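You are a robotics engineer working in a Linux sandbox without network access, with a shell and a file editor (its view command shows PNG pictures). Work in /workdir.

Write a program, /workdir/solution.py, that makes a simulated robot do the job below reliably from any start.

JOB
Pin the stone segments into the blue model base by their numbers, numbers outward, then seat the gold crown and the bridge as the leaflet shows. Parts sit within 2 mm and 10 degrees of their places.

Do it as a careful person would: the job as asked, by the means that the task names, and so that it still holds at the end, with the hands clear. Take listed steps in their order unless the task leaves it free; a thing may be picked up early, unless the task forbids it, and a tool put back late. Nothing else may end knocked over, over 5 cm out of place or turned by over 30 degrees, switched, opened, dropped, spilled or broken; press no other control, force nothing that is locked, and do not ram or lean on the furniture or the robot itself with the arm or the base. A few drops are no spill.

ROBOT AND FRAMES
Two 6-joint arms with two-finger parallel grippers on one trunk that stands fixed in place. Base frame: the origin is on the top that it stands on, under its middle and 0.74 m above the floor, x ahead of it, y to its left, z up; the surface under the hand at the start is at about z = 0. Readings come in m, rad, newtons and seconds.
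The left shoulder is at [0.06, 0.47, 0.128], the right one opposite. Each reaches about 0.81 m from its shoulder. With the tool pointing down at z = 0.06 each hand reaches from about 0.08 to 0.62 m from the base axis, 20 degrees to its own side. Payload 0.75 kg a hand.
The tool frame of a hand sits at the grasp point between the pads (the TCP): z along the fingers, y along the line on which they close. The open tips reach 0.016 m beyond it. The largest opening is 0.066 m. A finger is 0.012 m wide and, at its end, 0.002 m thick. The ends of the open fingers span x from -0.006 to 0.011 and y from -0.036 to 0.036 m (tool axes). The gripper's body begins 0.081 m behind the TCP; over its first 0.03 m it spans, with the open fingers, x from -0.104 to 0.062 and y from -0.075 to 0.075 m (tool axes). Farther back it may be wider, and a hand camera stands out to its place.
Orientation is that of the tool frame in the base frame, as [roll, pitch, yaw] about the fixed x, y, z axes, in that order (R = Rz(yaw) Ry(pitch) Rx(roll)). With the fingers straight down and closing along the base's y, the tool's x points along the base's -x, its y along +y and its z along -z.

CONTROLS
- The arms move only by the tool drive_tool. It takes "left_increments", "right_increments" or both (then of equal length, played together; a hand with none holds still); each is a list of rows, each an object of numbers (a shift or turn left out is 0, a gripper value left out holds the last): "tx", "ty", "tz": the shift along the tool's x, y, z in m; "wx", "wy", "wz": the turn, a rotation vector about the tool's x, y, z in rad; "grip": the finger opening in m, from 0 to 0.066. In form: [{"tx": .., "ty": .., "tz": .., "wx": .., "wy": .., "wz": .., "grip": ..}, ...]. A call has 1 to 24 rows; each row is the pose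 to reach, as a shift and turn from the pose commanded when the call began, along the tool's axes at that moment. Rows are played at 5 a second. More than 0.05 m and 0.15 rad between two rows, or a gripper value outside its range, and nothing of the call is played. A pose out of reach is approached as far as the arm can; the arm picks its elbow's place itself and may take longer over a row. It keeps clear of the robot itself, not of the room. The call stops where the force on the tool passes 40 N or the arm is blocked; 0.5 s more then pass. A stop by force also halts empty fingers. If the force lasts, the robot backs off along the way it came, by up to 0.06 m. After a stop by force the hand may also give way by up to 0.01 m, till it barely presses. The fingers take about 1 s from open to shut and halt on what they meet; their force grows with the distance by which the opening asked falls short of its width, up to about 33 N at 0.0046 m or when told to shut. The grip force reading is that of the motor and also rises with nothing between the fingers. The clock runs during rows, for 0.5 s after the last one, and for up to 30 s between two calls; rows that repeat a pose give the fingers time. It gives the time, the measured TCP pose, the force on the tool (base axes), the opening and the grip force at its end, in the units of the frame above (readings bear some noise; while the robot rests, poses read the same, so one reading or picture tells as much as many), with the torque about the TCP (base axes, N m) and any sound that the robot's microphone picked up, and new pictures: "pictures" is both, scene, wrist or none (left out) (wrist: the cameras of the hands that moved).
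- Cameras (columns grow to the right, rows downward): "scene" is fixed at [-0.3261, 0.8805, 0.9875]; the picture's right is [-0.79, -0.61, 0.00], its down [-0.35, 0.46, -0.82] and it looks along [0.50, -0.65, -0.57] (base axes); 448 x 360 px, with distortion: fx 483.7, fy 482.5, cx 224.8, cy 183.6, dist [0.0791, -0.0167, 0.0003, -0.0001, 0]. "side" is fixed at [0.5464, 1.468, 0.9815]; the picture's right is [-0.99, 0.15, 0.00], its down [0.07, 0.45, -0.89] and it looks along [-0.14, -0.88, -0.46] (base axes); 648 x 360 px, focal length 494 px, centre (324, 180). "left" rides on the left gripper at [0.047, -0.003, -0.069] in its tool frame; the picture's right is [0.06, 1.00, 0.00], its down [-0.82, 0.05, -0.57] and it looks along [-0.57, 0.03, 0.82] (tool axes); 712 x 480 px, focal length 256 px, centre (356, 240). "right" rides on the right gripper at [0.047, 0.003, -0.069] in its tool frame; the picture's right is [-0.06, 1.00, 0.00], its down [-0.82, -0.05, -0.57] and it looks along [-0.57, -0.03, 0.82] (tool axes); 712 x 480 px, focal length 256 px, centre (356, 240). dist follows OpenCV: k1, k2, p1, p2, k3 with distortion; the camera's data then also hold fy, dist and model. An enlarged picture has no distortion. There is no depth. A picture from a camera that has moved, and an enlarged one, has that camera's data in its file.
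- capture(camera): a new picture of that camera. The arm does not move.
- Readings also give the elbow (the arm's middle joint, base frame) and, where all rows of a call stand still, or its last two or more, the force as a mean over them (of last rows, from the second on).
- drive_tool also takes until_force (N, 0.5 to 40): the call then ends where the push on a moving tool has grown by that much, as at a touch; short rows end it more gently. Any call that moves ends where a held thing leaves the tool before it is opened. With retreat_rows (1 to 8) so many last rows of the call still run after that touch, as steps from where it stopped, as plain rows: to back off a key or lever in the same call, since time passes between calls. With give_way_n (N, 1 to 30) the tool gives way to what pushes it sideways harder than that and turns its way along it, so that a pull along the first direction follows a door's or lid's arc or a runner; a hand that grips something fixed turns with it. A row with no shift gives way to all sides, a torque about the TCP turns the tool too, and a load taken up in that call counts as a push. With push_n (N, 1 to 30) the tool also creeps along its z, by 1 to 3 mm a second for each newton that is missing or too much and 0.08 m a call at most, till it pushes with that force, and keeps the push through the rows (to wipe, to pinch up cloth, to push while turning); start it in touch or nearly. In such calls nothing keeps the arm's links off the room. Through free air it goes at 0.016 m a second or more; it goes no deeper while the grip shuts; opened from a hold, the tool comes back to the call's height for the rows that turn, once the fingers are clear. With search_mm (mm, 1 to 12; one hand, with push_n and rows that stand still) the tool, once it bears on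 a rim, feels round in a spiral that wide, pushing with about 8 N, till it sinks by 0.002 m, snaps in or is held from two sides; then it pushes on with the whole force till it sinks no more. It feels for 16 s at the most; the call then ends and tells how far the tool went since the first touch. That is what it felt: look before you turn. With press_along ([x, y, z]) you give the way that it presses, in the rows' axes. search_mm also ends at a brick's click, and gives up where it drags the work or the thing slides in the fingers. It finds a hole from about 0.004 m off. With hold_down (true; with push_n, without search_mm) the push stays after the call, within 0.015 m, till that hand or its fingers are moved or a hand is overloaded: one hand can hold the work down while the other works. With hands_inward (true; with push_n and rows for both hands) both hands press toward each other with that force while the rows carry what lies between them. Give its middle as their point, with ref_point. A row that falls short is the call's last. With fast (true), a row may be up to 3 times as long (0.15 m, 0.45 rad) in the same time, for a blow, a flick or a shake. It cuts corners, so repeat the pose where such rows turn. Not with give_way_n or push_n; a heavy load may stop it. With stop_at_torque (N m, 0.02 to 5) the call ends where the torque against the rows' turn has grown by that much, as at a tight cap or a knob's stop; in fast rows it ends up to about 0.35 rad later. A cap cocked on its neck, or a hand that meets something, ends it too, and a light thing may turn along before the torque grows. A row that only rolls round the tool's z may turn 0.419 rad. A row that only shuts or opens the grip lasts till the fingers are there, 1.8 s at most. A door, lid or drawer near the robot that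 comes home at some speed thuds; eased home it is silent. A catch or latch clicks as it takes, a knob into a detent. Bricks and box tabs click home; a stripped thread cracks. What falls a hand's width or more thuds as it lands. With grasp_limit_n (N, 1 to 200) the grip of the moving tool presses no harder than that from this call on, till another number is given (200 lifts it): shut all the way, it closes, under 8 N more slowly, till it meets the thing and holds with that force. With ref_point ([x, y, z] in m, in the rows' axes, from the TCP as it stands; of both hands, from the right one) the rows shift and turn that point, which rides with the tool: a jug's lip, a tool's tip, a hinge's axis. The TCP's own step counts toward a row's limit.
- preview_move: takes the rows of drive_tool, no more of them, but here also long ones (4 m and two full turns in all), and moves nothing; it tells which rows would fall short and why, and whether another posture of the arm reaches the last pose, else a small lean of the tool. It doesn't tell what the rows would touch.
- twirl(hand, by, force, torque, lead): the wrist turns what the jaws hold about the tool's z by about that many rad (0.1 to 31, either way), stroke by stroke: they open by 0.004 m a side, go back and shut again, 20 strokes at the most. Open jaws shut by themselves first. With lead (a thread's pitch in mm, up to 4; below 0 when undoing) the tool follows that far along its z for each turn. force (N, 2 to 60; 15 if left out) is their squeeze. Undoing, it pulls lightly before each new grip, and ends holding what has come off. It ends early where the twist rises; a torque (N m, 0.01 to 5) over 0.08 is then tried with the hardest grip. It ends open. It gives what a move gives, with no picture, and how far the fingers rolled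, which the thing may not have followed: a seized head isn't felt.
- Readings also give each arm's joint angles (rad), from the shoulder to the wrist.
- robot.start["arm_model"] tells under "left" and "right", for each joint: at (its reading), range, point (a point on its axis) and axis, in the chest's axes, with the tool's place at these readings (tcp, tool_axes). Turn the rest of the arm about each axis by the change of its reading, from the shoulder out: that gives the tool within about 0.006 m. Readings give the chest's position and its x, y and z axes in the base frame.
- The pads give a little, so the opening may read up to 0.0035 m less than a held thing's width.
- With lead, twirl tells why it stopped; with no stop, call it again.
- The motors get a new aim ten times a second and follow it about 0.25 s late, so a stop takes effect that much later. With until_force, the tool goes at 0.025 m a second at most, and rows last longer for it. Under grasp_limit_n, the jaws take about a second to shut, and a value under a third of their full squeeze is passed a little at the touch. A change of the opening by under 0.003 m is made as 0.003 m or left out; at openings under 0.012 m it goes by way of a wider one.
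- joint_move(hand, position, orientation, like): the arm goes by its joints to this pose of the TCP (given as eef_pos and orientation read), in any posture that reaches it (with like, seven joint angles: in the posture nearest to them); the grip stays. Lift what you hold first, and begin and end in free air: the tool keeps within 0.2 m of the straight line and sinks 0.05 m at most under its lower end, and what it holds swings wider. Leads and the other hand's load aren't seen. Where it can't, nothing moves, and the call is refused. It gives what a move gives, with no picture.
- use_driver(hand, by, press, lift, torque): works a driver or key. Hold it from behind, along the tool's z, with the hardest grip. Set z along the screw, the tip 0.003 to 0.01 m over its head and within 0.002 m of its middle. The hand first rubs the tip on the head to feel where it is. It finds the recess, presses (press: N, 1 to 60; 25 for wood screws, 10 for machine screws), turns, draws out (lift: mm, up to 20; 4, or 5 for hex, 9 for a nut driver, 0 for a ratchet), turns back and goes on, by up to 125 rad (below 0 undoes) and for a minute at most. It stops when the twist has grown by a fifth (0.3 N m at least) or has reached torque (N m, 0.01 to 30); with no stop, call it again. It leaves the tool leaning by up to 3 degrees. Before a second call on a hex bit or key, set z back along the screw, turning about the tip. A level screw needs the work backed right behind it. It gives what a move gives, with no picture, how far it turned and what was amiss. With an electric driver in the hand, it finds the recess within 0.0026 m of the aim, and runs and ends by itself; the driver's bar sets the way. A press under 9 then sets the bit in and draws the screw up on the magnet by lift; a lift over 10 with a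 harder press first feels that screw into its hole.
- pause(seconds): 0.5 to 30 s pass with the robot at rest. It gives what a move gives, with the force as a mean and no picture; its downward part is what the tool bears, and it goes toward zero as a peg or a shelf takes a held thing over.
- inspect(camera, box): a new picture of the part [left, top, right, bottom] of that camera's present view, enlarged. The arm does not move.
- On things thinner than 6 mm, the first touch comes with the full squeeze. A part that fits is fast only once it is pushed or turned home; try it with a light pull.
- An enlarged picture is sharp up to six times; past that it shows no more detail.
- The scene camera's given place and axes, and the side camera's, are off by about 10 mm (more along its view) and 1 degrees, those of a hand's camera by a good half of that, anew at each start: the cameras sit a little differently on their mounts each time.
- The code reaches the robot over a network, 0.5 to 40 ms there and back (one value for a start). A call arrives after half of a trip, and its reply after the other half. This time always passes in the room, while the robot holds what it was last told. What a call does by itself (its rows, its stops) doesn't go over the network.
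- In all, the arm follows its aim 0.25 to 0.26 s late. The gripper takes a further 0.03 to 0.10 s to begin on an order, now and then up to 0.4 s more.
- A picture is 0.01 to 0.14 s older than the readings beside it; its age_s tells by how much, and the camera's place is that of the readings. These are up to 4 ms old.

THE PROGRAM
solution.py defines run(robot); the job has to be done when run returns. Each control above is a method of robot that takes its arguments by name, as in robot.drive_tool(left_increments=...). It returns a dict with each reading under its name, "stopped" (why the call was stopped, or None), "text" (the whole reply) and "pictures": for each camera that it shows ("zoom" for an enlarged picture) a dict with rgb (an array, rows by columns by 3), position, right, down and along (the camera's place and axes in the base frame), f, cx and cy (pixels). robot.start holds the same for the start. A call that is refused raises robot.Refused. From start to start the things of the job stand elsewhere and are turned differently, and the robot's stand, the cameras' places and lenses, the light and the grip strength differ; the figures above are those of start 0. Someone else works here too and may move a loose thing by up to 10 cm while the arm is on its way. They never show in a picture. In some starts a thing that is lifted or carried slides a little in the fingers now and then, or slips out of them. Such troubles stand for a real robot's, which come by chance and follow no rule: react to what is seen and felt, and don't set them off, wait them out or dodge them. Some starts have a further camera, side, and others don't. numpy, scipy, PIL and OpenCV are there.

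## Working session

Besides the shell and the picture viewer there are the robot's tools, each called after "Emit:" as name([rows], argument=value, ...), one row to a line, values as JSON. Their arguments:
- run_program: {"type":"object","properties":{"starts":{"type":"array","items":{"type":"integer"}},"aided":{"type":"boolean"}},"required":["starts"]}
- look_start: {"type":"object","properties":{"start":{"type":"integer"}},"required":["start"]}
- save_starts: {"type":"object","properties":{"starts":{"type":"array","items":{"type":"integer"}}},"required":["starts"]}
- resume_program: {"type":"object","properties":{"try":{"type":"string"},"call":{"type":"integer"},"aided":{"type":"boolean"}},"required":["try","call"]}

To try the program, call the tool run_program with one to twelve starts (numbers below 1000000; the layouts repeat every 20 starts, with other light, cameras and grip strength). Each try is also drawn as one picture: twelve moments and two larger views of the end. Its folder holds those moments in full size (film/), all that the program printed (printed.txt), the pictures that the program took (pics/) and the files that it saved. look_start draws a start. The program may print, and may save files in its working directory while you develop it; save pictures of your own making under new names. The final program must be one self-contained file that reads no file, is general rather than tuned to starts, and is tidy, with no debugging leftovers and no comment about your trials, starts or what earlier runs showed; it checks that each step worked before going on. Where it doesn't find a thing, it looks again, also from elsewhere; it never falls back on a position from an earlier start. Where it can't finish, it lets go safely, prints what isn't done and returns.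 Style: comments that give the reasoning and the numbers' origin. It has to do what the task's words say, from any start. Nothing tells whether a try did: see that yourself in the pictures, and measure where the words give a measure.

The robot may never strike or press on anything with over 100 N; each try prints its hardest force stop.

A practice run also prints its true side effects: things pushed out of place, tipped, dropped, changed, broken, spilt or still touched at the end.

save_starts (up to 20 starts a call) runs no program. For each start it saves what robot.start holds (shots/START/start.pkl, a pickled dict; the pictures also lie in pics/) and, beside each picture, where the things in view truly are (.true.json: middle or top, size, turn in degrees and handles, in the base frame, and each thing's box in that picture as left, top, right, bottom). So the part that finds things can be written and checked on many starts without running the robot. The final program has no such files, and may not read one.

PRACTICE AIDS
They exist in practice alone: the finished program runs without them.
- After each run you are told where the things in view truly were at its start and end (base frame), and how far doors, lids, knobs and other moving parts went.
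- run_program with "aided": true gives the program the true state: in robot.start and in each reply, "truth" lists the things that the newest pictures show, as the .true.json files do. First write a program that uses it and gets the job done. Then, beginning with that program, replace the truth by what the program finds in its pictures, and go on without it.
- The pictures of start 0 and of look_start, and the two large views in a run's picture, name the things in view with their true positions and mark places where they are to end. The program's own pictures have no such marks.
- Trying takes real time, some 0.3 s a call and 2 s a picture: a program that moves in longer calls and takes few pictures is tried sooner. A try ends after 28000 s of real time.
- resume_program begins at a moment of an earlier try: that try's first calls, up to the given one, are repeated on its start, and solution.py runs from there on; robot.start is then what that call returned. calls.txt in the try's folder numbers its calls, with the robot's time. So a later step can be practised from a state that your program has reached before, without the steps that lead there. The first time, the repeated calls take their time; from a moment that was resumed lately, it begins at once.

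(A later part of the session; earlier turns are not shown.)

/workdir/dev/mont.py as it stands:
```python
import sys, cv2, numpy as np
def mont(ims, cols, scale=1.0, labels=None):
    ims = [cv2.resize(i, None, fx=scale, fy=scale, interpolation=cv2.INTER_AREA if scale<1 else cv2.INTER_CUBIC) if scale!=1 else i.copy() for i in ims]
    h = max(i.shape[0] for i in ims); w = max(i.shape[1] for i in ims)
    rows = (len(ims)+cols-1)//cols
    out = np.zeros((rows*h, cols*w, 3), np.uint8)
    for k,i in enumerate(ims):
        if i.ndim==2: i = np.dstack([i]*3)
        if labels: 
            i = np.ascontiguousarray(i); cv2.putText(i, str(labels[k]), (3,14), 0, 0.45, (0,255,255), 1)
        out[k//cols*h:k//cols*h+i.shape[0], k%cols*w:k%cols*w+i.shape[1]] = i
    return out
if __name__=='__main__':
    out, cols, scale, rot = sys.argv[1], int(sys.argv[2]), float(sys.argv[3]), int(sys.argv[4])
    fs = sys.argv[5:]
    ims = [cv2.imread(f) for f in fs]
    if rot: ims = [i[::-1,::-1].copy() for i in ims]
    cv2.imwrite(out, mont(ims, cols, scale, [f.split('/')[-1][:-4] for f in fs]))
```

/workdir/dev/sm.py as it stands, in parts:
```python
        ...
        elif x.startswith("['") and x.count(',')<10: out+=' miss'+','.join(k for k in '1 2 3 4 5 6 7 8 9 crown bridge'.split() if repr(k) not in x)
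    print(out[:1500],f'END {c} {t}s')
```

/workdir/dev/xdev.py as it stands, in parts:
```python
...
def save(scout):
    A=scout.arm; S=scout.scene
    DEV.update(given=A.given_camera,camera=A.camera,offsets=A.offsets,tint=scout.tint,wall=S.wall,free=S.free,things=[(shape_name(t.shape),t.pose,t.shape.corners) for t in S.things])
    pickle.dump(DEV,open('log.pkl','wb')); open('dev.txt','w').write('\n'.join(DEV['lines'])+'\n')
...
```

Emit:
run_program(starts=[2,4,5,6,7,8,9,10], aided=true)

```text
start 2: the program ran to its end; ended at 1285 s after 896 calls; force stops 0; side effects: none; picture: runs/026_start2/film.png
truly, at the start (base frame, m): blue model base middle [0.317, -0.273, 0.015], turned -98.0 degrees; molar segment middle [0.197, -0.326, 0.004], turned 171.0 degrees; crown die middle [0.342, -0.399, 0.005], turned 41.0 degrees; three-tooth segment middle [0.292, -0.011, 0.011], turned -63.0 degrees; left incisor segment middle [0.205, -0.291, 0.018], turned -55.0 degrees; right incisor segment middle [0.138, -0.275, 0.018], turned -175.0 degrees; canine segment middle [0.39, -0.398, 0.018], turned -146.0 degrees; premolar die middle [0.085, -0.111, 0.003], turned 60.0 degrees; gap segment middle [0.081, -0.34, 0.005], turned 79.0 degrees; bridge die middle [0.224, -0.206, 0.005], turned 164.0 degrees; gold crown middle [0.338, -0.033, 0.026], turned -79.0 degrees; porcelain bridge middle [0.348, -0.081, 0.026], turned -79.0 degrees; incisal pin middle [0.44, 0.462, 0.049], turned -90.0 degrees; green upper model middle [0.343, 0.455, 0.014], turned -90.0 degrees; post rack middle [0.439, 0.51, 0.012], turned -90.0 degrees; white mounting plate middle [0.349, 0.55, 0.015], turned -90.0 degrees
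truly, at the end (base frame, m): blue model base middle [0.317, -0.273, 0.015], turned -98.0 degrees; molar segment middle [0.336, -0.249, 0.036], turned 176.0 degrees; crown die middle [0.326, -0.249, 0.035], turned -177.0 degrees; three-tooth segment middle [0.31, -0.252, 0.037], turned -157.0 degrees; left incisor segment middle [0.297, -0.262, 0.037], turned -119.0 degrees; right incisor segment middle [0.294, -0.277, 0.037], turned -78.0 degrees; canine segment middle [0.301, -0.289, 0.037], turned -41.0 degrees; premolar die middle [0.311, -0.295, 0.035], turned -28.0 degrees; gap segment middle [0.081, -0.34, 0.005], turned 79.0 degrees; bridge die middle [0.328, -0.301, 0.035], turned -12.0 degrees; gold crown middle [0.326, -0.249, 0.05], turned 3.0 degrees; porcelain bridge middle [0.348, -0.081, 0.026], turned -79.0 degrees; incisal pin middle [0.44, 0.462, 0.049], turned -90.0 degrees; green upper model middle [0.343, 0.455, 0.014], turned -90.0 degrees; post rack middle [0.439, 0.51, 0.012], turned -90.0 degrees; white mounting plate middle [0.349, 0.55, 0.015], turned -90.0 degrees
9 checked; 10 troubles

start 4: the program ran to its end; ended at 1153 s after 869 calls; force stops 0; side effects: none; picture: runs/026_start4/film.png
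truly, at the start (base frame, m): blue model base middle [0.278, -0.218, 0.015], turned -96.0 degrees; molar segment middle [0.146, -0.235, 0.004], turned -152.0 degrees; crown die middle [0.151, -0.336, 0.005], turned -95.0 degrees; three-tooth segment middle [0.145, -0.023, 0.018], turned 87.0 degrees; left incisor segment middle [0.17, -0.177, 0.018], turned 61.0 degrees; right incisor segment middle [0.274, -0.342, 0.018], turned 174.0 degrees; canine segment middle [0.311, -0.392, 0.018], turned 115.0 degrees; premolar die middle [0.393, -0.126, 0.003], turned -68.0 degrees; gap segment middle [0.186, -0.385, 0.005], turned 90.0 degrees; bridge die middle [0.386, -0.18, 0.005], turned -80.0 degrees; gold crown middle [0.309, -0.017, 0.026], turned -90.0 degrees; porcelain bridge middle [0.31, -0.066, 0.026], turned -90.0 degrees; incisal pin middle [0.39, 0.512, 0.049], turned -90.0 degrees; leaflet middle [0.558, 0.375, 0.133], turned -90.0 degrees; post rack middle [0.389, 0.56, 0.012], turned -90.0 degrees; green upper model middle [0.293, 0.505, 0.014], turned -90.0 degrees
truly, at the end (base frame, m): blue model base middle [0.278, -0.218, 0.015], turned -96.0 degrees; molar segment middle [0.297, -0.193, 0.036], turned 175.0 degrees; crown die middle [0.286, -0.193, 0.035], turned -175.0 degrees; three-tooth segment middle [0.271, -0.197, 0.037], turned -159.0 degrees; left incisor segment middle [0.257, -0.207, 0.037], turned -118.0 degrees; right incisor segment middle [0.255, -0.222, 0.037], turned -77.0 degrees; canine segment middle [0.263, -0.234, 0.037], turned -40.0 degrees; premolar die middle [0.273, -0.24, 0.035], turned -26.0 degrees; gap segment middle [0.28, -0.243, 0.032], turned -18.0 degrees; bridge die middle [0.291, -0.245, 0.035],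 turned -11.0 degrees; gold crown middle [0.286, -0.193, 0.05], turned -175.0 degrees; porcelain bridge middle [0.282, -0.243, 0.05], turned -17.0 degrees; incisal pin middle [0.39, 0.512, 0.049], turned -90.0 degrees; die rack middle [0.218, -0.395, 0.009], turned -89.0 degrees; leaflet middle [0.546, -0.322, 0.133], turned -90.0 degrees; leaflet middle [0.558, 0.375, 0.133], turned -90.0 degrees
11 checked; 3 troubles

start 5: the program ran to its end; ended at 1155 s after 855 calls; force stops 0; side effects: none; picture: runs/026_start5/film.png
truly, at the start (base frame, m): blue model base middle [0.206, -0.202, 0.015], turned 97.0 degrees; molar segment middle [0.026, -0.278, 0.004], turned -58.0 degrees; crown die middle [0.351, -0.209, 0.005], turned 80.0 degrees; three-tooth segment middle [0.057, -0.082, 0.018], turned 123.0 degrees; left incisor segment middle [0.079, -0.127, 0.018], turned 172.0 degrees; right incisor segment middle [0.323, -0.319, 0.018], turned -18.0 degrees; canine segment middle [0.378, -0.332, 0.018], turned 178.0 degrees; premolar die middle [0.296, -0.244, 0.003], turned 4.0 degrees; gap segment middle [0.316, -0.4, 0.005], turned -67.0 degrees; bridge die middle [0.353, -0.262, 0.005], turned -161.0 degrees; porcelain bridge middle [0.342, -0.092, 0.026], turned -75.0 degrees; incisal pin middle [0.39, 0.512, 0.049], turned -90.0 degrees; leaflet middle [0.558, 0.375, 0.133], turned -90.0 degrees; post rack middle [0.389, 0.56, 0.012], turned -90.0 degrees; green upper model middle [0.293, 0.505, 0.014], turned -90.0 degrees; die rack middle [0.219, -0.395, 0.009], turned -90.0 degrees
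truly, at the end (base frame, m): blue model base middle [0.206, -0.202, 0.015], turned 97.0 degrees; molar segment middle [0.194, -0.23, 0.036], turned 11.0 degrees; crown die middle [0.204, -0.227, 0.035], turned 17.0 degrees; three-tooth segment middle [0.218, -0.22, 0.037], turned 38.0 degrees; left incisor segment middle [0.229, -0.207, 0.037], turned 75.0 degrees; right incisor segment middle [0.227, -0.192, 0.037], turned 116.0 degrees; canine segment middle [0.217, -0.183, 0.037], turned 154.0 degrees; premolar die middle [0.207, -0.179, 0.035], turned 167.0 degrees; gap segment middle [0.198, -0.178, 0.032], turned 175.0 degrees; bridge die middle [0.188, -0.177, 0.035], turned -177.0 degrees; gold crown middle [0.204, -0.227, 0.05], turned -163.0 degrees; porcelain bridge middle [0.196, -0.178, 0.05], turned 176.0 degrees; incisal pin middle [0.39, 0.512, 0.049], turned -90.0 degrees; die rack middle [0.217, -0.396, 0.009], turned -90.0 degrees; leaflet middle [0.558, 0.375, 0.133], turned -90.0 degrees; crown stand middle [0.337, -0.071, 0.013], turned -75.0 degrees
11 checked; 4 troubles

start 6: the program ran to its end; ended at 1033 s after 728 calls; force stops 0; side effects: none; picture: runs/026_start6/film.png
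truly, at the start (base frame, m): blue model base middle [0.321, -0.204, 0.015], turned -87.0 degrees; molar segment middle [0.392, -0.385, 0.004], turned 115.0 degrees; crown die middle [0.218, -0.26, 0.005], turned -140.0 degrees; three-tooth segment middle [0.162, -0.076, 0.018], turned -131.0 degrees; left incisor segment middle [0.129, -0.252, 0.018], turned -48.0 degrees; right incisor segment middle [0.105, -0.321, 0.018], turned 142.0 degrees; canine segment middle [0.441, -0.427, 0.018], turned 102.0 degrees; premolar die middle [0.381, -0.055, 0.003], turned 80.0 degrees; gap segment middle [0.333, -0.31, 0.005], turned -109.0 degrees; bridge die middle [0.347, -0.008, 0.005], turned -15.0 degrees; porcelain bridge middle [0.44, -0.158, 0.026], turned -90.0 degrees; incisal pin middle [0.44, 0.512, 0.049], turned -90.0 degrees; green upper model middle [0.343, 0.505, 0.014], turned -90.0 degrees; die rack middle [0.269, -0.395, 0.009], turned -90.0 degrees; post rack middle [0.439, 0.56, 0.012], turned -90.0 degrees; articulator frame middle [0.307, 0.375, 0.011], turned -90.0 degrees
truly, at the end (base frame, m): blue model base middle [0.321, -0.204, 0.015], turned -87.0 degrees; molar segment middle [0.335, -0.177, 0.036], turned -173.0 degrees; crown die middle [0.325, -0.178, 0.035], turned -166.0 degrees; three-tooth segment middle [0.31, -0.185, 0.037], turned -149.0 degrees; left incisor segment middle [0.299, -0.198, 0.037], turned -108.0 degrees; right incisor segment middle [0.3, -0.212, 0.037], turned -67.0 degrees; canine segment middle [0.309, -0.222, 0.037], turned -30.0 degrees; premolar die middle [0.319, -0.227, 0.035], turned -17.0 degrees; gap segment middle [0.328, -0.229, 0.032], turned -7.0 degrees; bridge die middle [0.338, -0.23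, 0.035], turned 0.0 degrees; gold crown middle [0.325, -0.179, 0.05], turned 14.0 degrees; porcelain bridge middle [0.33, -0.229, 0.05], turned -8.0 degrees; incisal pin middle [0.44, 0.512, 0.049], turned -90.0 degrees; die rack middle [0.266, -0.395, 0.009], turned -89.0 degrees; green upper model middle [0.343, 0.505, 0.014], turned -90.0 degrees; crown stand middle [0.438, -0.136, 0.013], turned -89.0 degrees
11 checked; 0 troubles

start 7: the program ran to its end; ended at 1264 s after 989 calls; force stops 0; side effects: none; picture: runs/026_start7/film.png
truly, at the start (base frame, m): blue model base middle [0.198, -0.199, 0.015], turned -13.0 degrees; molar segment middle [0.03, -0.309, 0.004], turned -71.0 degrees; crown die middle [0.301, -0.285, 0.005], turned -69.0 degrees; three-tooth segment middle [0.188, 0.1, 0.009], turned 50.0 degrees; left incisor segment middle [0.036, -0.192, 0.018], turned -7.0 degrees; right incisor segment middle [0.098, -0.216, 0.018], turned 168.0 degrees; canine segment middle [0.119, -0.34, 0.018], turned 40.0 degrees; premolar die middle [0.259, -0.001, 0.003], turned 90.0 degrees; gap segment middle [0.306, -0.351, 0.005], turned 133.0 degrees; bridge die middle [0.381, -0.111, 0.005], turned -178.0 degrees; gold crown middle [0.315, -0.053, 0.026], turned -95.0 degrees; porcelain bridge middle [0.311, -0.102, 0.026], turned -95.0 degrees; incisal pin middle [0.39, 0.512, 0.049], turned -90.0 degrees; post rack middle [0.389, 0.56, 0.012], turned -90.0 degrees; green upper model middle [0.293, 0.505, 0.014], turned -90.0 degrees; leaflet middle [0.558, 0.375, 0.133], turned -90.0 degrees
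truly, at the end (base frame, m): blue model base middle [0.198, -0.199, 0.015], turned -13.0 degrees; molar segment middle [0.176, -0.177, 0.036], turned -99.0 degrees; crown die middle [0.175, -0.187, 0.035], turned -92.0 degrees; three-tooth segment middle [0.177, -0.204, 0.037], turned -76.0 degrees; left incisor segment middle [0.186, -0.218, 0.037], turned -35.0 degrees; right incisor segment middle [0.2, -0.221, 0.037], turned 6.0 degrees; canine segment middle [0.213, -0.216, 0.037], turned 43.0 degrees; premolar die middle [0.22, -0.206, 0.035], turned 57.0 degrees; gap segment middle [0.224, -0.199, 0.032], turned 66.0 degrees; bridge die middle [0.228, -0.19, 0.035], turned 72.0 degrees; gold crown middle [0.175, -0.187, 0.05], turned 88.0 degrees; porcelain bridge middle [0.224, -0.197, 0.05], turned 65.0 degrees; incisal pin middle [0.39, 0.512, 0.049], turned -90.0 degrees; post rack middle [0.389, 0.56, 0.012], turned -90.0 degrees; green upper model middle [0.293, 0.505, 0.014], turned -90.0 degrees; die rack middle [0.218, -0.395, 0.009], turned -89.0 degrees
11 checked; 3 troubles

start 8: the program ran to its end; ended at 1956 s after 1541 calls; force stops 0; side effects: none; picture: runs/026_start8/film.png
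truly, at the start (base frame, m): blue model base middle [0.21, -0.206, 0.015], turned 175.0 degrees; molar segment middle [0.081, -0.291, 0.004], turned 77.0 degrees; crown die middle [0.29, -0.357, 0.005], turned -9.0 degrees; three-tooth segment middle [0.266, -0.024, 0.018], turned 124.0 degrees; left incisor segment middle [0.169, -0.115, 0.018], turned -66.0 degrees; right incisor segment middle [0.219, -0.327, 0.025], turned -90.0 degrees; canine segment middle [0.278, -0.445, 0.018], turned 131.0 degrees; premolar die middle [0.328, 0.022, 0.003], turned -76.0 degrees; gap segment middle [0.297, -0.3, 0.005], turned 136.0 degrees; bridge die middle [0.14, -0.043, 0.005], turned 103.0 degrees; gold crown middle [0.374, -0.079, 0.026], turned -99.0 degrees; porcelain bridge middle [0.367, -0.128, 0.026], turned -99.0 degrees; die rack middle [0.219, -0.035, 0.009], turned -90.0 degrees; crown stand middle [0.37, -0.107, 0.013], turned -99.0 degrees; purple bite record middle [0.2, 0.14, 0.004], turned -90.0 degrees; upper arm middle [0.326, 0.16, 0.008], turned -90.0 degrees
truly, at the end (base frame, m): blue model base middle [0.21, -0.206, 0.015], turned 175.0 degrees; molar segment middle [0.235, -0.224, 0.036], turned 90.0 degrees; crown die middle [0.235, -0.214, 0.035], turned 96.0 degrees; three-tooth segment middle [0.231, -0.198, 0.037], turned 113.0 degrees; left incisor segment middle [0.22, -0.185, 0.037], turned 154.0 degrees; right incisor segment middle [0.205, -0.184, 0.037], turned -165.0 degrees; canine segment middle [0.194, -0.191, 0.037], turned -128.0 degrees; premolar die middle [0.187, -0.201, 0.035], turned -114.0 degrees; gap segment middle [0.184, -0.209, 0.032], turned -106.0 degrees; bridge die middle [0.182, -0.219, 0.035], turned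 -99.0 degrees; gold crown middle [0.235, -0.214, 0.05], turned 97.0 degrees; porcelain bridge middle [0.184, -0.211, 0.05], turned -105.0 degrees; die rack middle [0.217, -0.396, 0.009], turned -91.0 degrees; incisal pin middle [0.39, 0.512, 0.049], turned -90.0 degrees; articulator frame middle [0.257, 0.375, 0.011], turned -90.0 degrees; crown stand middle [0.369, -0.107, 0.013], turned -98.0 degrees
11 checked; 13 troubles

start 9: the program ran to its end; ended at 1502 s after 1070 calls; force stops 0; side effects: none; picture: runs/026_start9/film.png
truly, at the start (base frame, m): blue model base middle [0.301, -0.218, 0.015], turned -88.0 degrees; molar segment middle [0.427, -0.362, 0.004], turned 9.0 degrees; crown die middle [0.197, -0.211, 0.005], turned 87.0 degrees; three-tooth segment middle [0.312, -0.081, 0.018], turned 117.0 degrees; left incisor segment middle [0.195, -0.046, 0.018], turned -166.0 degrees; right incisor segment middle [0.224, -0.305, 0.018], turned -177.0 degrees; canine segment middle [0.395, -0.284, 0.018], turned -26.0 degrees; premolar die middle [0.37, -0.13, 0.003], turned -82.0 degrees; gap segment middle [0.182, -0.413, 0.005], turned -151.0 degrees; bridge die middle [0.403, -0.216, 0.005], turned -40.0 degrees; gold crown middle [0.404, -0.002, 0.026], turned -108.0 degrees; porcelain bridge middle [0.389, -0.049, 0.026], turned -108.0 degrees; incisal pin middle [0.44, 0.512, 0.049], turned -90.0 degrees; green upper model middle [0.343, 0.505, 0.014], turned -90.0 degrees; post rack middle [0.439, 0.56, 0.012], turned -90.0 degrees; articulator frame middle [0.307, 0.375, 0.011], turned -90.0 degrees
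truly, at the end (base frame, m): blue model base middle [0.301, -0.218, 0.015], turned -88.0 degrees; molar segment middle [0.316, -0.191, 0.036], turned -173.0 degrees; crown die middle [0.305, -0.192, 0.035], turned -167.0 degrees; three-tooth segment middle [0.29, -0.199, 0.037], turned -151.0 degrees; left incisor segment middle [0.279, -0.211, 0.037], turned -109.0 degrees; right incisor segment middle [0.279, -0.226, 0.037], turned -68.0 degrees; canine segment middle [0.288, -0.236, 0.037], turned -31.0 degrees; premolar die middle [0.299, -0.241, 0.035], turned -16.0 degrees; gap segment middle [0.182, -0.413, 0.005], turned -151.0 degrees; bridge die middle [0.317, -0.244, 0.035], turned -2.0 degrees; gold crown middle [0.305, -0.192, 0.05], turned 13.0 degrees; porcelain bridge middle [0.389, -0.049, 0.026], turned -108.0 degrees; incisal pin middle [0.44, 0.512, 0.049], turned -90.0 degrees; green upper model middle [0.343, 0.505, 0.014], turned -90.0 degrees; die rack middle [0.269, -0.396, 0.009], turned -91.0 degrees; post rack middle [0.439, 0.56, 0.012], turned -90.0 degrees
9 checked; 16 troubles

start 10: the program ran to its end; ended at 1141 s after 825 calls; force stops 0; side effects: none; picture: runs/026_start10/film.png
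truly, at the start (base frame, m): blue model base middle [0.317, -0.189, 0.015], turned 87.0 degrees; molar segment middle [0.16, -0.291, 0.004], turned -72.0 degrees; crown die middle [0.391, -0.34, 0.005], turned 98.0 degrees; three-tooth segment middle [0.155, 0.062, 0.018], turned -123.0 degrees; left incisor segment middle [0.145, 0.004, 0.018], turned 37.0 degrees; right incisor segment middle [0.227, -0.252, 0.018], turned 56.0 degrees; canine segment middle [0.102, -0.306, 0.018], turned -50.0 degrees; premolar die middle [0.318, 0.035, 0.003], turned 77.0 degrees; gap segment middle [0.279, -0.39, 0.004], turned -109.0 degrees; bridge die middle [0.197, -0.204, 0.005], turned -160.0 degrees; gold crown middle [0.331, -0.015, 0.026], turned -84.0 degrees; porcelain bridge middle [0.336, -0.064, 0.026], turned -84.0 degrees; incisal pin middle [0.39, 0.512, 0.049], turned -90.0 degrees; post rack middle [0.389, 0.56, 0.012], turned -90.0 degrees; green upper model middle [0.293, 0.505, 0.014], turned -90.0 degrees; leaflet middle [0.558, 0.375, 0.133], turned -90.0 degrees
truly, at the end (base frame, m): blue model base middle [0.317, -0.189, 0.015], turned 87.0 degrees; molar segment middle [0.299, -0.214, 0.036], turned 1.0 degrees; crown die middle [0.31, -0.214, 0.035], turned 8.0 degrees; three-tooth segment middle [0.326, -0.209, 0.037], turned 25.0 degrees; left incisor segment middle [0.338, -0.198, 0.037], turned 65.0 degrees; right incisor segment middle [0.339, -0.183, 0.037], turned 106.0 degrees; canine segment middle [0.331, -0.172, 0.037], turned 144.0 degrees; premolar die middle [0.321, -0.166, 0.035], turned 157.0 degrees; gap segment middle [0.313, -0.163, 0.032], turned 166.0 degrees; bridge die middle [0.303, -0.161, 0.035], turned 172.0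 degrees; gold crown middle [0.31, -0.213, 0.05], turned 9.0 degrees; porcelain bridge middle [0.312, -0.163, 0.05], turned 166.0 degrees; incisal pin middle [0.39, 0.512, 0.049], turned -90.0 degrees; post rack middle [0.389, 0.56, 0.012], turned -90.0 degrees; die rack middle [0.229, -0.4, 0.009], turned -87.0 degrees; green upper model middle [0.293, 0.505, 0.014], turned -90.0 degrees
11 checked; 1 troubles
```

```bash
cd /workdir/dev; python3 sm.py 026
```

```text
026_start2: S(2,1,10) |1@108 pv pv pv pv T4.3/77 B1.4/55 |2@177 R5.4/55 B0.9/11 |3@238 T4.2/78 B0.9/48 |4@292 B0.9/11 |5@321 B0.9/11 |6@354 B0.9/11 |7@387 T9.9/89 R7.6/55x10 B1.8/11 |8@510 [510 p129 T: no way to take it to it] S(2,1,1) |8@532 [532 p136 T: no way to take it to it] S(2,1,1) |8@555 [555 p143 T: no way to take it to it] S(2,1,1) |8@579 [579 p150 T: no way to take it to it] S(2,1,1) |8@602 [602 p157 T: no way to take it to it] S(2,1,1) |8@625 [625 p164 T: no way to take it to it] S(2,1,1) |8@648 [648 p171 T: no way to take it to it] S(2,1,1) |8@672 [672 p178 T: no way to take it to it] S(2,1,1) |8@696 [696 p185 T: no way to take it to it] S(2,1,1) |8@719 [719 p192 T: no way to take it to it] S(2,1,1) |9@742 T7.6/77 R4.6/55x3 B0.4/0 |crown@834 B2.4/0 |final@866 <p233 2 m0.97 (0.1 0.5 1.1|0.3 0.1 -0.1) 0.88> END 893 1280s
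026_start4: S(2,1,10) pv pv pv pv pv pv pv pv pv pv |1@114 B1.4/55 |2@151 pv R5.6/47 B1.1/11 [201 p52 swung 0.93 (1.6 -0.0 -0.1 | -0.1 1.4 -0.1)] |3@217 B0.0/0 |4@248 B1.4/25 |5@282 B0.9/11 |6@313 B0.8/0 |7@343 T9.9/89 [364 p96 T: stopped in row 24 (righ] S(2,1,1) |7@390 R7.5/41 pv pv B2.6/42 [429 p112 T: a row fell short] S(2,1,1) pv pv pv pv pv |7@458 B3.2/35 |8@489 pv pv T10.8/115 R5.7/47 B1.2/25 |9@583 pv pv T8.1/77 sw R5.1/47 [633 p158 swung 0.95 (-2.1 -0.0 0.1 | -0.3 0.1 0.8)] [645 p163 swung 0.94 (1.2 0.0 2.4 | 0.3 -6.5 0.3)] [645 p163 NOWAY slid in the fingers] T8.0/54 R5.1/47x3 B0.9/35 |crown@723 B2.8/0 |bridge@756 B0.7/0 [774 p196 T: something is no longer ] S(1,1,0) missbridge |bridge@790 T3.7/0 B0.7/0 |final@833 <p222 4 m0.78 (0.1 -0.3 0.1|-0.3 -0.2 0.8) 0.85> END 866 1148s
026_start5: S(2,1,10) |1@106 B1.4/55 |2@139 pv pv pv pv pv pv pv R5.8/55x6 B0.9/11 |3@237 B0.0/0 [273 p69 swung 0.87 (0.9 0.0 0.9 | 0.2 -6.3 -0.5)] [273 p69 NOWAY slid in the fingers] |4@291 B0.9/11 |5@322 B0.9/11 |6@353 B0.8/0 |7@384 pv pv pv pv pv pv pv T9.9/89 R7.6/41 [451 p113 T: a row fell short] S(2,1,0) miss7 |7@468 R4.8/41 [475 p120 swung 0.98 (-2.2 -0.0 -0.4 | -0.1 -1.4 0.0)] [482 p123 T: a row fell short] [487 p123 T: stopped in row 10 (righ] S(2,1,1) |7@512 R7.6/41 [534 p134 swung 0.98 (-2.5 -0.0 0.2 | -0.2 -0.8 -0.0)] [534 p134 NOWAY slid in the fingers] B1.8/11 |8@583 pv R5.6/48 [621 p157 T: a row fell short] S(1,1,0) miss8 |8@638 R4.9/50 B1.0/11 |9@688 R5.3/41 B0.8/0 |crown@752 B2.5/0 B2.5/0 |bridge@788 B0.7/0 |final@818 END 851 1145s
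026_start6: S(2,1,10) |1@110 T4.3/77 B1.4/48 |2@164 R5.3/55x3 B0.9/11 |3@236 B0.0/0 |4@270 B1.6/35 |5@304 B1.1/34 |6@336 B0.8/0 |7@370 T9.9/90 T10.0/90 R7.5/55 B1.8/11 |8@479 R5.6/47 B1.0/11 |9@539 T8.0/90 R5.1/47 [585 p149 swung 0.98 (-1.6 0.1 0.5 | 0.1 0.9 -0.0)] B0.8/0 |crown@628 B2.6/0 |bridge@658 B0.7/0 |final@689 END 725 1026s
026_start7: S(2,1,10) pv pv pv pv pv pv pv pv pv pv |1@119 B1.6/41 [136 p36 swung 0.92 (-2.3 -0.0 -0.2 | -0.0 0.3 -0.2)] |2@153 pv pv pv pv pv pv pv pv pv pv pv pv pv T8.9/90 R5.4/41 [228 p50 T: stopped in row 5 (right] S(2,1,1) |2@253 pv T9.9/115 R5.6/47 B0.9/11 |3@335 T11.7/89~1/8 R6.4/55 [373 p83 T: stopped in row 6 (right] S(2,1,1) |3@398 T11.0/115~1/7 R6.4/48 B0.0/0 |4@484 B0.9/11 |5@513 B0.9/11 |6@544 B0.9/25 |7@573 pv R7.7/41 pv B2.6/25 sw |8@646 pv pv pv pv pv pv pv T8.7/89 R5.8/48 [720 p169 swung 0.99 (0.2 0.2 0.0 | 0.1 -9.5 -0.0)] [720 p169 NOWAY slid in the fingers] B1.0/11 |9@763 pv T8.2/77 R5.2/41 [806 p192 swung 0.95 (-2.9 0.1 -0.3 | 0.1 -0.5 0.6)] [806 p192 NOWAY slid in the fingers] B0.9/34 [830 p199 T: a row fell short] S(2,1,1) |9@855 B0.9/11 [872 p210 swung 0.88 (1.0 0.1 -0.6 | 0.6 2.7 -0.0)] |crown@888 B3.1/0 B2.7/1 |bridge@919 B0.8/0 |final@951 END 986 1257s
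026_start8: S(2,2,10) miss2 |1@107 B1.6/47 |2@139 [139 p40 T: not been found] S(2,1,1) |2@162 pv pv pv pv pv pv pv pv pv pv pv pv pv pv pv R5.7/41 B0.9/11 [238 p59 swung 0.88 (1.8 0.0 -0.2 | -0.0 1.4 0.4)] |3@254 B0.0/0 |4@294 B0.9/11x4 |5@343 B0.9/11 [361 p89 swung 0.87 (4.1 0.1 -0.2 | 2.0 -3.5 -9.6)] [361 p89 NOWAY slid in the fingers] |6@379 B0.9/11 |7@415 pv pv pv pv pv pv pv pv T10.4/90 R7.8/41 [499 p115 T: a row fell short] S(2,1,0) miss7 |7@517 R5.1/41 [524 p122 swung 0.95 (-1.8 -0.0 0.0 | -0.5 -10.6 -0.2)] [524 p122 NOWAY slid in the fingers] [526 p122 T: stopped in row 6 (right] S(2,1,1) |7@550 pv pv T10.7/78~2/0 R6.5/47 B1.9/11 |8@640 pv pv pv pv pv pv T8.9/89~2/0 R5.9/48 [712 p160 T: a row fell short] S(0,1,0) miss8 |8@729 [729 p165 T: no way to take it to it] S(0,1,0) miss8 [749 p170 T: been set down for a new] S(2,1,1) |8@772 pv pv pv pv pv pv pv T8.9/89~2/1 R5.8/47 B1.2/11 [862 p191 NOWAY no clear way] [862 p191 NOWAY no clear way] [862 p191 NOWAY no clear way] [862 p191 NOWAY no clear way] [862 p191 NOWAY no clear way] [862 p191 NOWAY no clear way] [862 p191 NOWAY no clear way] [862 p191 NOWAY no clear way] [862 p191 NOWAY no clear way] [862 p191 NOWAY no clear way] [862 p191 T: no grip suits its place] S(2,1,0) miss8 |8@878 R4.2/13 B1.2/11 [915 p206 swung 0.92 (3.3 0.0 -0.7 | -0.2 4.2 0.2)] [915 p206 NOWAY slid in the fingers] R4.2/15 B1.2/11 [944 p214 NOWAY no clear way] [944 p214 NOWAY no clear way] [944 p214 NOWAY no clear way] [944 p214 NOWAY no clear way] END 1538 1950s
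026_start9: S(2,3,10) |1@119 B1.5/55 |2@153 R5.4/55 B0.9/11 sw |3@220 B0.0/0 |4@253 B0.9/11 |5@286 B0.9/0 |6@318 B0.8/0 |7@350 T9.8/89 R7.7/41~1/1 B1.8/11 |8@436 [436 p118 T: no way to take it to it] S(2,1,1) pv |8@465 [465 p125 T: no way to take it to it] S(2,1,1) |8@489 [489 p132 T: no way to take it to it] S(2,1,1) |8@518 [518 p141 T: no way to take it to it] S(2,1,1) |8@546 [546 p150 T: no way to take it to it] S(2,1,0) miss8 |8@562 [562 p155 T: not been found] S(2,1,1) pv |8@585 [585 p162 T: no way to take it to it] S(2,1,1) |8@614 [614 p171 T: no way to take it to it] S(2,1,1) pv pv pv pv pv |8@647 [647 p180 T: no way to take it to it] S(2,1,1) pv |8@671 [671 p187 T: no way to take it to it] S(2,1,1) |9@695 T7.6/78 R4.6/55~2/1 B0.4/0 [768 p210 T: something is no longer ] S(2,1,0) miss9 |9@784 B1.5/0 [790 p217 T: something is no longer ] S(2,1,0) miss9 [811 p222 T: been set down for a new] S(2,1,1) |9@834 B0.4/0 |crown@867 B2.6/0 [936 p250 T: it does not go in] S(2,1,5) misscrown |crown@952 B1.5/2 [957 p257 T: something is no longer ] S(2,1,0) misscrown [977 p262 T: been set down for a new] S(2,1,1) |crown@1010 B2.8/11 |final@1041 <p285 2 m0.98 (-0.2 0.8 1.1|-0.2 0.0 0.8) 0.89> END 1067 1497s
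026_start10: S(2,1,10) |1@105 B1.4/55 |2@142 pv T8.3/77~3/1 R5.5/47x3 B0.9/11 |3@235 B0.0/0 [251 p66 swung 0.83 (-1.9 -0.3 -2.8 | -1.8 1.2 0.2)] [251 p66 NOWAY slid in the fingers] |4@269 B0.9/11 sw |5@303 B0.9/11 [309 p84 T: something is no longer ] S(2,1,1) |5@332 B2.4/55 [372 p101 pressed [0.0, -0.6, 10.1] (-2.0 -0.1 -1.5 | -0.1] |6@379 pv pv pv R4.2/25 B0.8/0 [432 p115 swung 0.82 (2.9 0.1 -0.3 | 0.3 -1.2 -1.6)] [432 p115 NOWAY slid in the fingers] sw |7@450 pv pv pv T10.1/89~2/1 pv pv R7.7/41 B1.9/11 |8@551 B1.6/48 |9@586 R5.1/47 B0.8/0 [644 p168 swung 0.86 (1.4 0.0 -0.7 | -0.0 1.9 -0.5)] [658 p170 swung 0.85 (3.1 -0.3 4.4 | -1.2 -26.7 -0.6)] [658 p170 NOWAY slid in the fingers] |crown@677 B2.8/0 B2.6/1x4 |bridge@726 B0.7/0 T4.7/0~3/0 B0.7/0 |final@788 END 822 1133s
```

```bash
cd /workdir/runs; ls -la --time-style=full-iso 026_start*/dev.txt | awk '{print $7,$9}'; for s in 4 5 7 8; do echo "== $s"; grep -h "STOP\|TROUBLE stopped" 026_start$s/dev.txt | sed 's/"right joints allow.*//; s/right hand out of reach, approached as far as the arm can: //' | cut -c1-330; done
```

```text
10:36:17.083138402 026_start10/dev.txt
10:36:38.475315006 026_start2/dev.txt
10:35:51.405053719 026_start4/dev.txt
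10:36:46.948603709 026_start5/dev.txt
10:31:17.349080333 026_start6/dev.txt
10:39:02.597704829 026_start7/dev.txt
11:00:23.472987610 026_start8/dev.txt
10:43:30.851140121 026_start9/dev.txt
== 4
 364  523s p96 STOP [ 0.41  0.18  1.96 -0.    1.05 -1.24] [ 0.41  0.19  1.96 -0.    1.05 -1.23] [
 364  523s p96 TROUBLE stopped in row 24 (right hand): the held thing left the tool; the commanded pose is now the measured one
 429  605s p112 STOP [-0.   -0.27  2.79  0.99  0.91 -2.33] [ 0.01 -0.29  2.78  0.96  0.92 -2.28] ["row 3 (row 3: the arm would meet the robot's body; short by 0.005 m and 0.0 rad)", 
== 5
 451  606s p113 STOP [-0.02 -0.19  2.73  0.98  0.98  0.77] [-0.02 -0.2   2.73  0.97  0.98  0.78] ["row 1 (row 1: the arm would meet the robot's body; short by 0.005 m and 0.017 rad)", 
 482  644s p123 STOP [-0.25 -0.16  2.72  0.87  1.08  0.64] [-0.25 -0.17  2.72  0.86  1.1   0.67] ["row 1 (row 1: the arm would meet the robot's body; short by 0.004 m and 0.0 rad)", 
 487  655s p123 STOP [ 0.02 -0.14  1.76 -0.02  1.72  0.51] [ 0.05 -0.09  1.34 -0.01  2.08  0.52] [
 487  655s p123 TROUBLE stopped in row 10 (right hand): the held thing left the tool; the commanded pose is now the measured one
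 621  836s p157 STOP [-0.11 -0.11  2.74  1.07  1.1  -2.56] [-0.1  -0.13  2.73  1.05  1.11 -2.53] ["row 1 (row 1: the arm would meet the robot's body; short by 0.005 m and 0.017 rad)", 
== 7
 228  338s p50 STOP [ 1.    0.05  2.37 -0.46  1.33 -0.39] [ 1.    0.07  2.37 -0.46  1.33 -0.39] [
 228  338s p50 TROUBLE stopped in row 5 (right hand): the held thing left the tool; the commanded pose is now the measured one
 373  511s p83 STOP [ 0.93  0.38  1.78 -0.52  1.4  -0.44] [ 0.93  0.4   1.78 -0.52  1.4  -0.45] [
 373  511s p83 TROUBLE stopped in row 6 (right hand): the held thing left the tool; the commanded pose is now the measured one
 830 1033s p199 STOP [ 0.14 -0.33  2.76  0.81  0.81  1.03] [ 0.14 -0.34  2.77  0.8   0.82  1.04] ["row 1 (row 1: the arm would meet the robot's body; short by 0.005 m and 0.017 rad)", 
== 8
 499  690s p115 STOP [-0.22 -0.2   2.74  0.85  1.02  0.77] [-0.24 -0.22  2.74  0.83  1.05  0.79] ["row 1 (row 1: the arm would meet the robot's body; short by 0.006 m and 0.017 rad)", 
 526  726s p122 STOP [ 0.85  0.    2.47 -0.58  1.47 -0.35] [ 0.85 -0.08  2.44 -0.58  1.57 -0.42] [
 526  726s p122 TROUBLE stopped in row 6 (right hand): the held thing left the tool; the commanded pose is now the measured one
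 712  950s p160 STOP [ 0.81 -0.    2.54 -0.6   1.33  2.82] [ 0.82 -0.    2.54 -0.6   1.33  2.82] ["row 1 (row 1: the arm would meet the robot's body; short by 0.004 m and 0.0 rad)", 
```

```bash
cd /workdir/dev; cat vw.py dbg.py | head -60; grep -n "p12[3-9] \|p13[0-6] " ../runs/026_start2/dev.txt | tail -22 | cut -c1-200
```

```text
"""python3 vw.py RUN cols scale pic... : pictures of a run with the fits drawn (prefix r = raw)."""
from dbg import *
import sys
def shape_of(n,opening=0.02):
    return {**PARTS,'base':BASE_FACE,'BASE':BASE,'rack0':RACKS[0],'rack1':RACKS[1],'stand':STAND,'spot':SPOT}.get(n) or hand_shape(round(opening,3))
def picture(D,i):
    l=dict(D['pics'][i]); l['rgb']=cv2.imdecode(l['jpg'],1); p=Picture(l,l['pose']); p.reading,p.opening,p.hand=l['reading'],l['opening'],l['hand']; return p
def blockers_of(f,p): return [Thing(shape_of(n,p.opening),T) for n,T in f['blockers']]
if __name__=='__main__':
    D=load_run(sys.argv[1]); ims=[]; labels=[]
    for a in sys.argv[4:]:
        i=int(a.lstrip('r')); p=picture(D,i); im=show(p)
        if a[0]!='r':
            for f in D['fits']:
                if f['pic']==i: draw(im,p,shape_of(f['shape']),f['fit'][0],blockers_of(f,p))
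        ims.append(im); labels.append(i)
    cv2.imwrite('/tmp/m.png',mont(ims,int(sys.argv[2]),float(sys.argv[3]),labels))
from lib import *
import pickle, json, glob, time
from mont import mont
np.set_printoptions(precision=3, suppress=True, linewidth=200)
def given_pose(c):
    M=np.stack([c['right'],c['down'],c['along']],1); u,s,vt=np.linalg.svd(M); T=np.eye(4); T[:3,:3]=u@vt; T[:3,3]=c['position']; return T
def tool_of(r):
    T=shift(*r['right_eef_pos']); T[:3,:3]=Rotation.from_euler('xyz',r['right_orientation']).as_matrix(); return T
def show(pic,gamma=0.75):
    im=pic.rgb/max(np.percentile(pic.rgb,99.5),30); return np.ascontiguousarray((255*np.clip(im,0,1)**gamma).astype(np.uint8)[...,::-1])
def draw(im,pic,shape,pose,blockers=(),col=(255,0,0)):
    s=EdgeSearch(pic,shape,pose,blockers)
    for u in s.pixels: cv2.circle(im,(int(round(u[0]*4)),int(round(u[1]*4))),4,col,-1,cv2.LINE_AA,2)
    return im
def fmt(T): return '(%7.1f %7.1f %6.1f | %6.1f %6.1f %6.1f)'%(*(T[:3,3]*1000),*Rotation.from_matrix(T[:3,:3]).as_euler('xyz',degrees=True))
def load_run(pat):
    D=pickle.load(open(sorted(glob.glob(f'/workdir/runs/{pat}/log.pkl'))[-1],'rb')); return D
def pic_of(l,D,offsets=None,camera=None):
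    offsets=D.get('offsets',np.zeros(6)) if offsets is None else offsets; camera=D.get('camera',D['given']) if camera is None else camera
    p=Picture(l,link_poses(l['reading']+offsets)[3]@camera); p.reading=l['reading']; p.opening=l['opening']; p.hand=link_poses(l['reading']+offsets)[3]; return p
228: 498  710s p125     fit base m1.00 n170 (-0.2 -0.0 0.3 | -0.0 -0.0 -0.0)
229: 499  710s p126     fit 7 m0.95 n174 (-0.0 0.0 0.1 | 0.0 0.2 -0.0)
230: 500  711s p126   over [-0.3 -0.2 13.3]
231: 501  713s p126   in [-0.2 -0.2  6.4] [0.0, 0.9, -1.1]
232: 502  714s p126   down [0.2 0.3 2.2] [-0.1, 1.9, -1.9]
233: 503  714s p127     fit 7 m0.93 n126 (0.1 -0.0 0.2 | -0.1 0.1 0.1)
234: 503  714s p127   seen [0.2 0.3 2.4]
235: 509  724s p128     fit base m0.99 n271 (0.4 -0.2 -0.5 | -0.0 0.0 0.2)
236: 510  724s p129     fit 7 m0.91 n153 (0.2 0.4 0.1 | 1.0 0.1 -0.7)
237: 510  724s p129   check 7 m0.91 (0.2 0.4 0.1 | 1.0 0.1 -0.7) 0.92
238: 510  724s p129 == 8
239: 510  724s p129 SNAP install 8
240: 510  724s p129 TROUBLE there is no way to take it to its place
241: 510  724s p129 SNAP trouble
242: 525  739s p134 survey 2 1 1 4 3 -0.625
243: 528  748s p135  view 8 [1.] 352 1 False
244: 532  756s p136  view 8 [1.   0.91] 729 92 True
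245: 532  756s p136 ['1', '2', '3', '4', '5', '6', '7', '8', '9', 'bridge', 'crown']
246: 532  756s p136 == 8
247: 532  756s p136 SNAP install 8
248: 532  756s p136 TROUBLE there is no way to take it to its place
249: 533  758s p136 SNAP trouble
```

```bash
cd /workdir/dev; grep -n " view \|survey" ../runs/026_start9/dev.txt | sed -n 22,30p | cut -c1-200; python3 vw.py 026_start2 2 0.7 135 136; cp /tmp/m.png /tmp/a.png;  python3 vw.py 026_start9 2 0.7 124 125; python3 -c "
from PIL import Image
a=Image.open('/tmp/a.png');b=Image.open('/tmp/m.png');c=Image.new('RGB',(a.width,a.height+b.height));c.paste(a,(0,0));c.paste(b,(0,a.height));c.save('/tmp/m.png')"
```

```text
204: 452  670s p123 survey 2 1 1 3 3 -0.578
205: 455  677s p124  view 8 [0.94] 330 3 False
209: 465  698s p125  view 8 [0.94 0.97] 679 999 False
215: 482  718s p130 survey 2 1 1 3 3 -0.578
216: 485  727s p131  view 8 [0.94] 332 0 False
217: 489  736s p132  view 8 [0.95 0.98] 717 999 False
223: 506  755s p137 survey 2 1 1 3 3 -0.578
224: 509  763s p138  view 8 [0.94] 326 4 False
225: 512  767s p139  view 8 [0.94 0.97] 661 6 False
```

View /tmp/m.png

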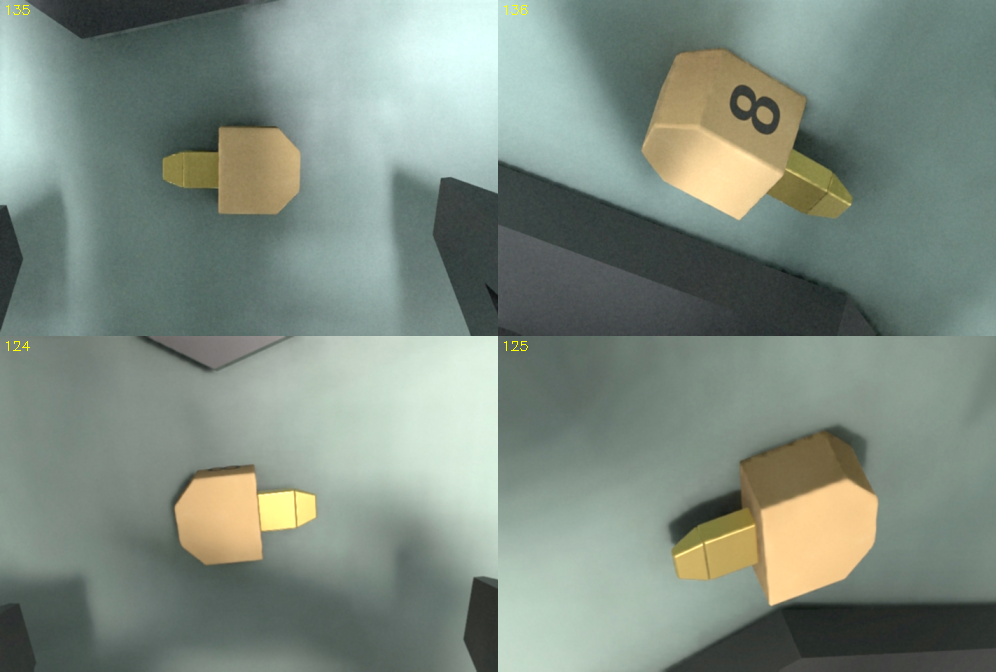

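```bash
cd /workdir/runs; grep -h PREVIEW 026_start*/dev.txt | sed 's/.*PREVIEW //; s/\[\[.*//; s/row [0-9, ]*(row [0-9]*/R/; s/short by [0-9.]* m and [0-9.]* rad//; s/\[.*//' | cut -c1-170 | sort | uniq -c | sort -rn | head -8; sed -n '/^ 4[34][0-9] /p;/^ 45[0-1] /p' 026_start5/dev.txt | grep -v "fit\|SNAP" | cut -c1-150 | tail -12; echo; sed -n '/^ 42[0-9] /p' 026_start4/dev.txt | grep -v "fit\|SNAP" | cut -c1-250 | tail -8; echo;  sed -n '/^ 8[23][0-9] /p' 026_start7/dev.txt | grep -v "fit\|SNAP" | cut -c1-150 | tail -6; echo; sed -n '/^ 7[01][0-9] /p' 026_start8/dev.txt | grep -v "fit\|SNAP" | cut -c1-150 | tail -6
```

```text
     42 right hand would fall short: R: the arm would meet the robot's body; ; no clear posture reaches the last pose from here; it does with the tool turned by 
     20 right hand would fall short: R: the arm would meet the robot's body; ; no clear posture reaches the last pose from here; it does with the tool  
     17 right hand would fall short: R: the arm would meet the robot's body; ; no clear posture reaches the last pose from here; it does with the t 
     12 right hand would fall short: R: the arm would meet the robot's body; ; no clear posture reaches the last pose from here; it does with the tool turned b 
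     12 right hand would fall short: R: the arm would meet the robot's body; ; no clear posture reaches the last pose from here; it d 
     10 right hand would fall short: R: the arm would meet the robot's body; ; no clear posture reaches the last pose from here; it does with the tool turn 
      9 right hand would fall short: R: the arm would meet the robot's body; ; no clear posture reaches the last pose from here; it does wi 
      8 right hand would fall short: R: the arm would meet the robot's body; ; no clear posture reaches the last pose from here; it does with t 
 438  592s p108  grip 15.1 of 16.2 21.9
 449  604s p113   over [-0.   0.7 12.3]
 450  606s p113   in [-0.1  0.6  6.5] [-0.1, -0.3, -0.9]
 451  606s p113 STOP [-0.02 -0.19  2.73  0.98  0.98  0.77] [-0.02 -0.2   2.73  0.97  0.98  0.78] ["right hand out of reach, approached as far as the a
 451  606s p113 TROUBLE a row fell short

 421  592s p111 PREVIEW right hand would fall short: row 21, 22, 23, 24 (row 21: the arm would meet the robot's body; short by 0.005 m and 0.0 rad; no clear posture reaches the last pose from here; it does with the tool turn [[1.05, 0.12, 2.12, -0.31
 424  592s p111  plan 7 cost 2.6 tilt 42 w 16 to base
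 429  605s p112 STOP [-0.   -0.27  2.79  0.99  0.91 -2.33] [ 0.01 -0.29  2.78  0.96  0.92 -2.28] ["right hand out of reach, approached as far as the arm can: row 3 (row 3: the arm would meet the robot's body; short by 0.005 m and 0.0 rad)", "right jo
 429  605s p112 TROUBLE a row fell short

 821 1020s p198   left (-0.3 -0.2 -0.5 | 0.2 0.4 0.3)
 823 1020s p198  plan 9 cost 0.9 tilt 34 w 16 to base
 830 1033s p199 STOP [ 0.14 -0.33  2.76  0.81  0.81  1.03] [ 0.14 -0.34  2.77  0.8   0.82  1.04] ["right hand out of reach, approached as far as the a
 830 1033s p199 TROUBLE a row fell short
 832 1036s p199 AIM [ 2. -6. -8.  3.  3.  2.] None

 708  946s p160   over [ 0.3  0.2 13. ]
 709  947s p160   in [ 1.4 -0.7 10.1] [-1.5, -1.1, 10.3]
 711  950s p160   over [-0.3 -0.4 12.4]
 712  950s p160 STOP [ 0.81 -0.    2.54 -0.6   1.33  2.82] [ 0.82 -0.    2.54 -0.6   1.33  2.82] ["right hand out of reach, approached as far as the a
 712  950s p160 TROUBLE a row fell short
 714  953s p160 AIM [  6. -15. -12.  -5.   6.   3.] None
```

```bash
cd /workdir/dev; sed -i 's/print(out\[:1500\]/out=re.sub(r"( pv)+",lambda m:" pv%d"%(len(m[0])\/\/3),out); out=re.sub(r"( \\[\\d+ p\\d+ NOWAY no clear way\\])+",lambda m:m[0][:m[0].index("]")+1]+"*%d"%m[0].count("["),out); print(out[:2600]/' sm.py; python3 sm.py 026 8 | cut -c800-; grep -h "^ 86[0-2] \|^ 85[0-9] " ../runs/026_start8/dev.txt | cut -c1-200 | head -12
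```

```text
B1.2/11 [862 p191 NOWAY no clear way]*10 [862 p191 T: no grip suits its place] S(2,1,0) miss8 |8@878 R4.2/13 B1.2/11 [915 p206 swung 0.92 (3.3 0.0 -0.7 | -0.2 4.2 0.2)] [915 p206 NOWAY slid in the fingers] R4.2/15 B1.2/11 [944 p214 NOWAY no clear way]*9 [944 p214 T: no grip suits its place] S(1,1,0) miss8 [965 p219 T: been set down for a new] S(2,1,1) |8@987 pv5 T9.0/90 R5.8/41 B1.2/11 |9@1089 pv9 T8.5/77 R5.3/41 B1.0/0x2 |crown@1195 B2.4/0 B4.5/1 [1279 p284 T: it does not go in] S(2,1,0) misscrown |crown@1294 B5.6/2 [1341 p300 T: it does not go in] S(2,1,0) misscrown [1361 p305 T: been set down for a new] S(1,1,1) |crown@1393 B2.8/11 |bridge@1424 B0.7/0 [1442 p328 T: something is no longer ] S(1,1,0) missbridge |bridge@1457 T4.0/1~1/1 B1.0/11x2 |final@1505 END 1538 1950s
 850 1105s p189  plan 8 cost 1.2 tilt 11 w 16 to base
 854 1112s p190     fit 8 m0.86 n135 (-0.9 -1.0 -0.9 | 0.1 -1.1 2.4)
 860 1121s p190  grip 15.0 of 16.2 19.1
 862 1123s p191     fit 8 m0.94 n124 (-0.7 0.0 0.3 | 0.4 0.9 0.8)
 862 1123s p191 NOWAY there is no clear way
 862 1123s p191 NOWAY there is no clear way
 862 1123s p191 NOWAY there is no clear way
 862 1123s p191 NOWAY there is no clear way
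 862 1123s p191 NOWAY there is no clear way
 862 1123s p191 NOWAY there is no clear way
 862 1123s p191 NOWAY there is no clear way
 862 1123s p191 NOWAY there is no clear way
```

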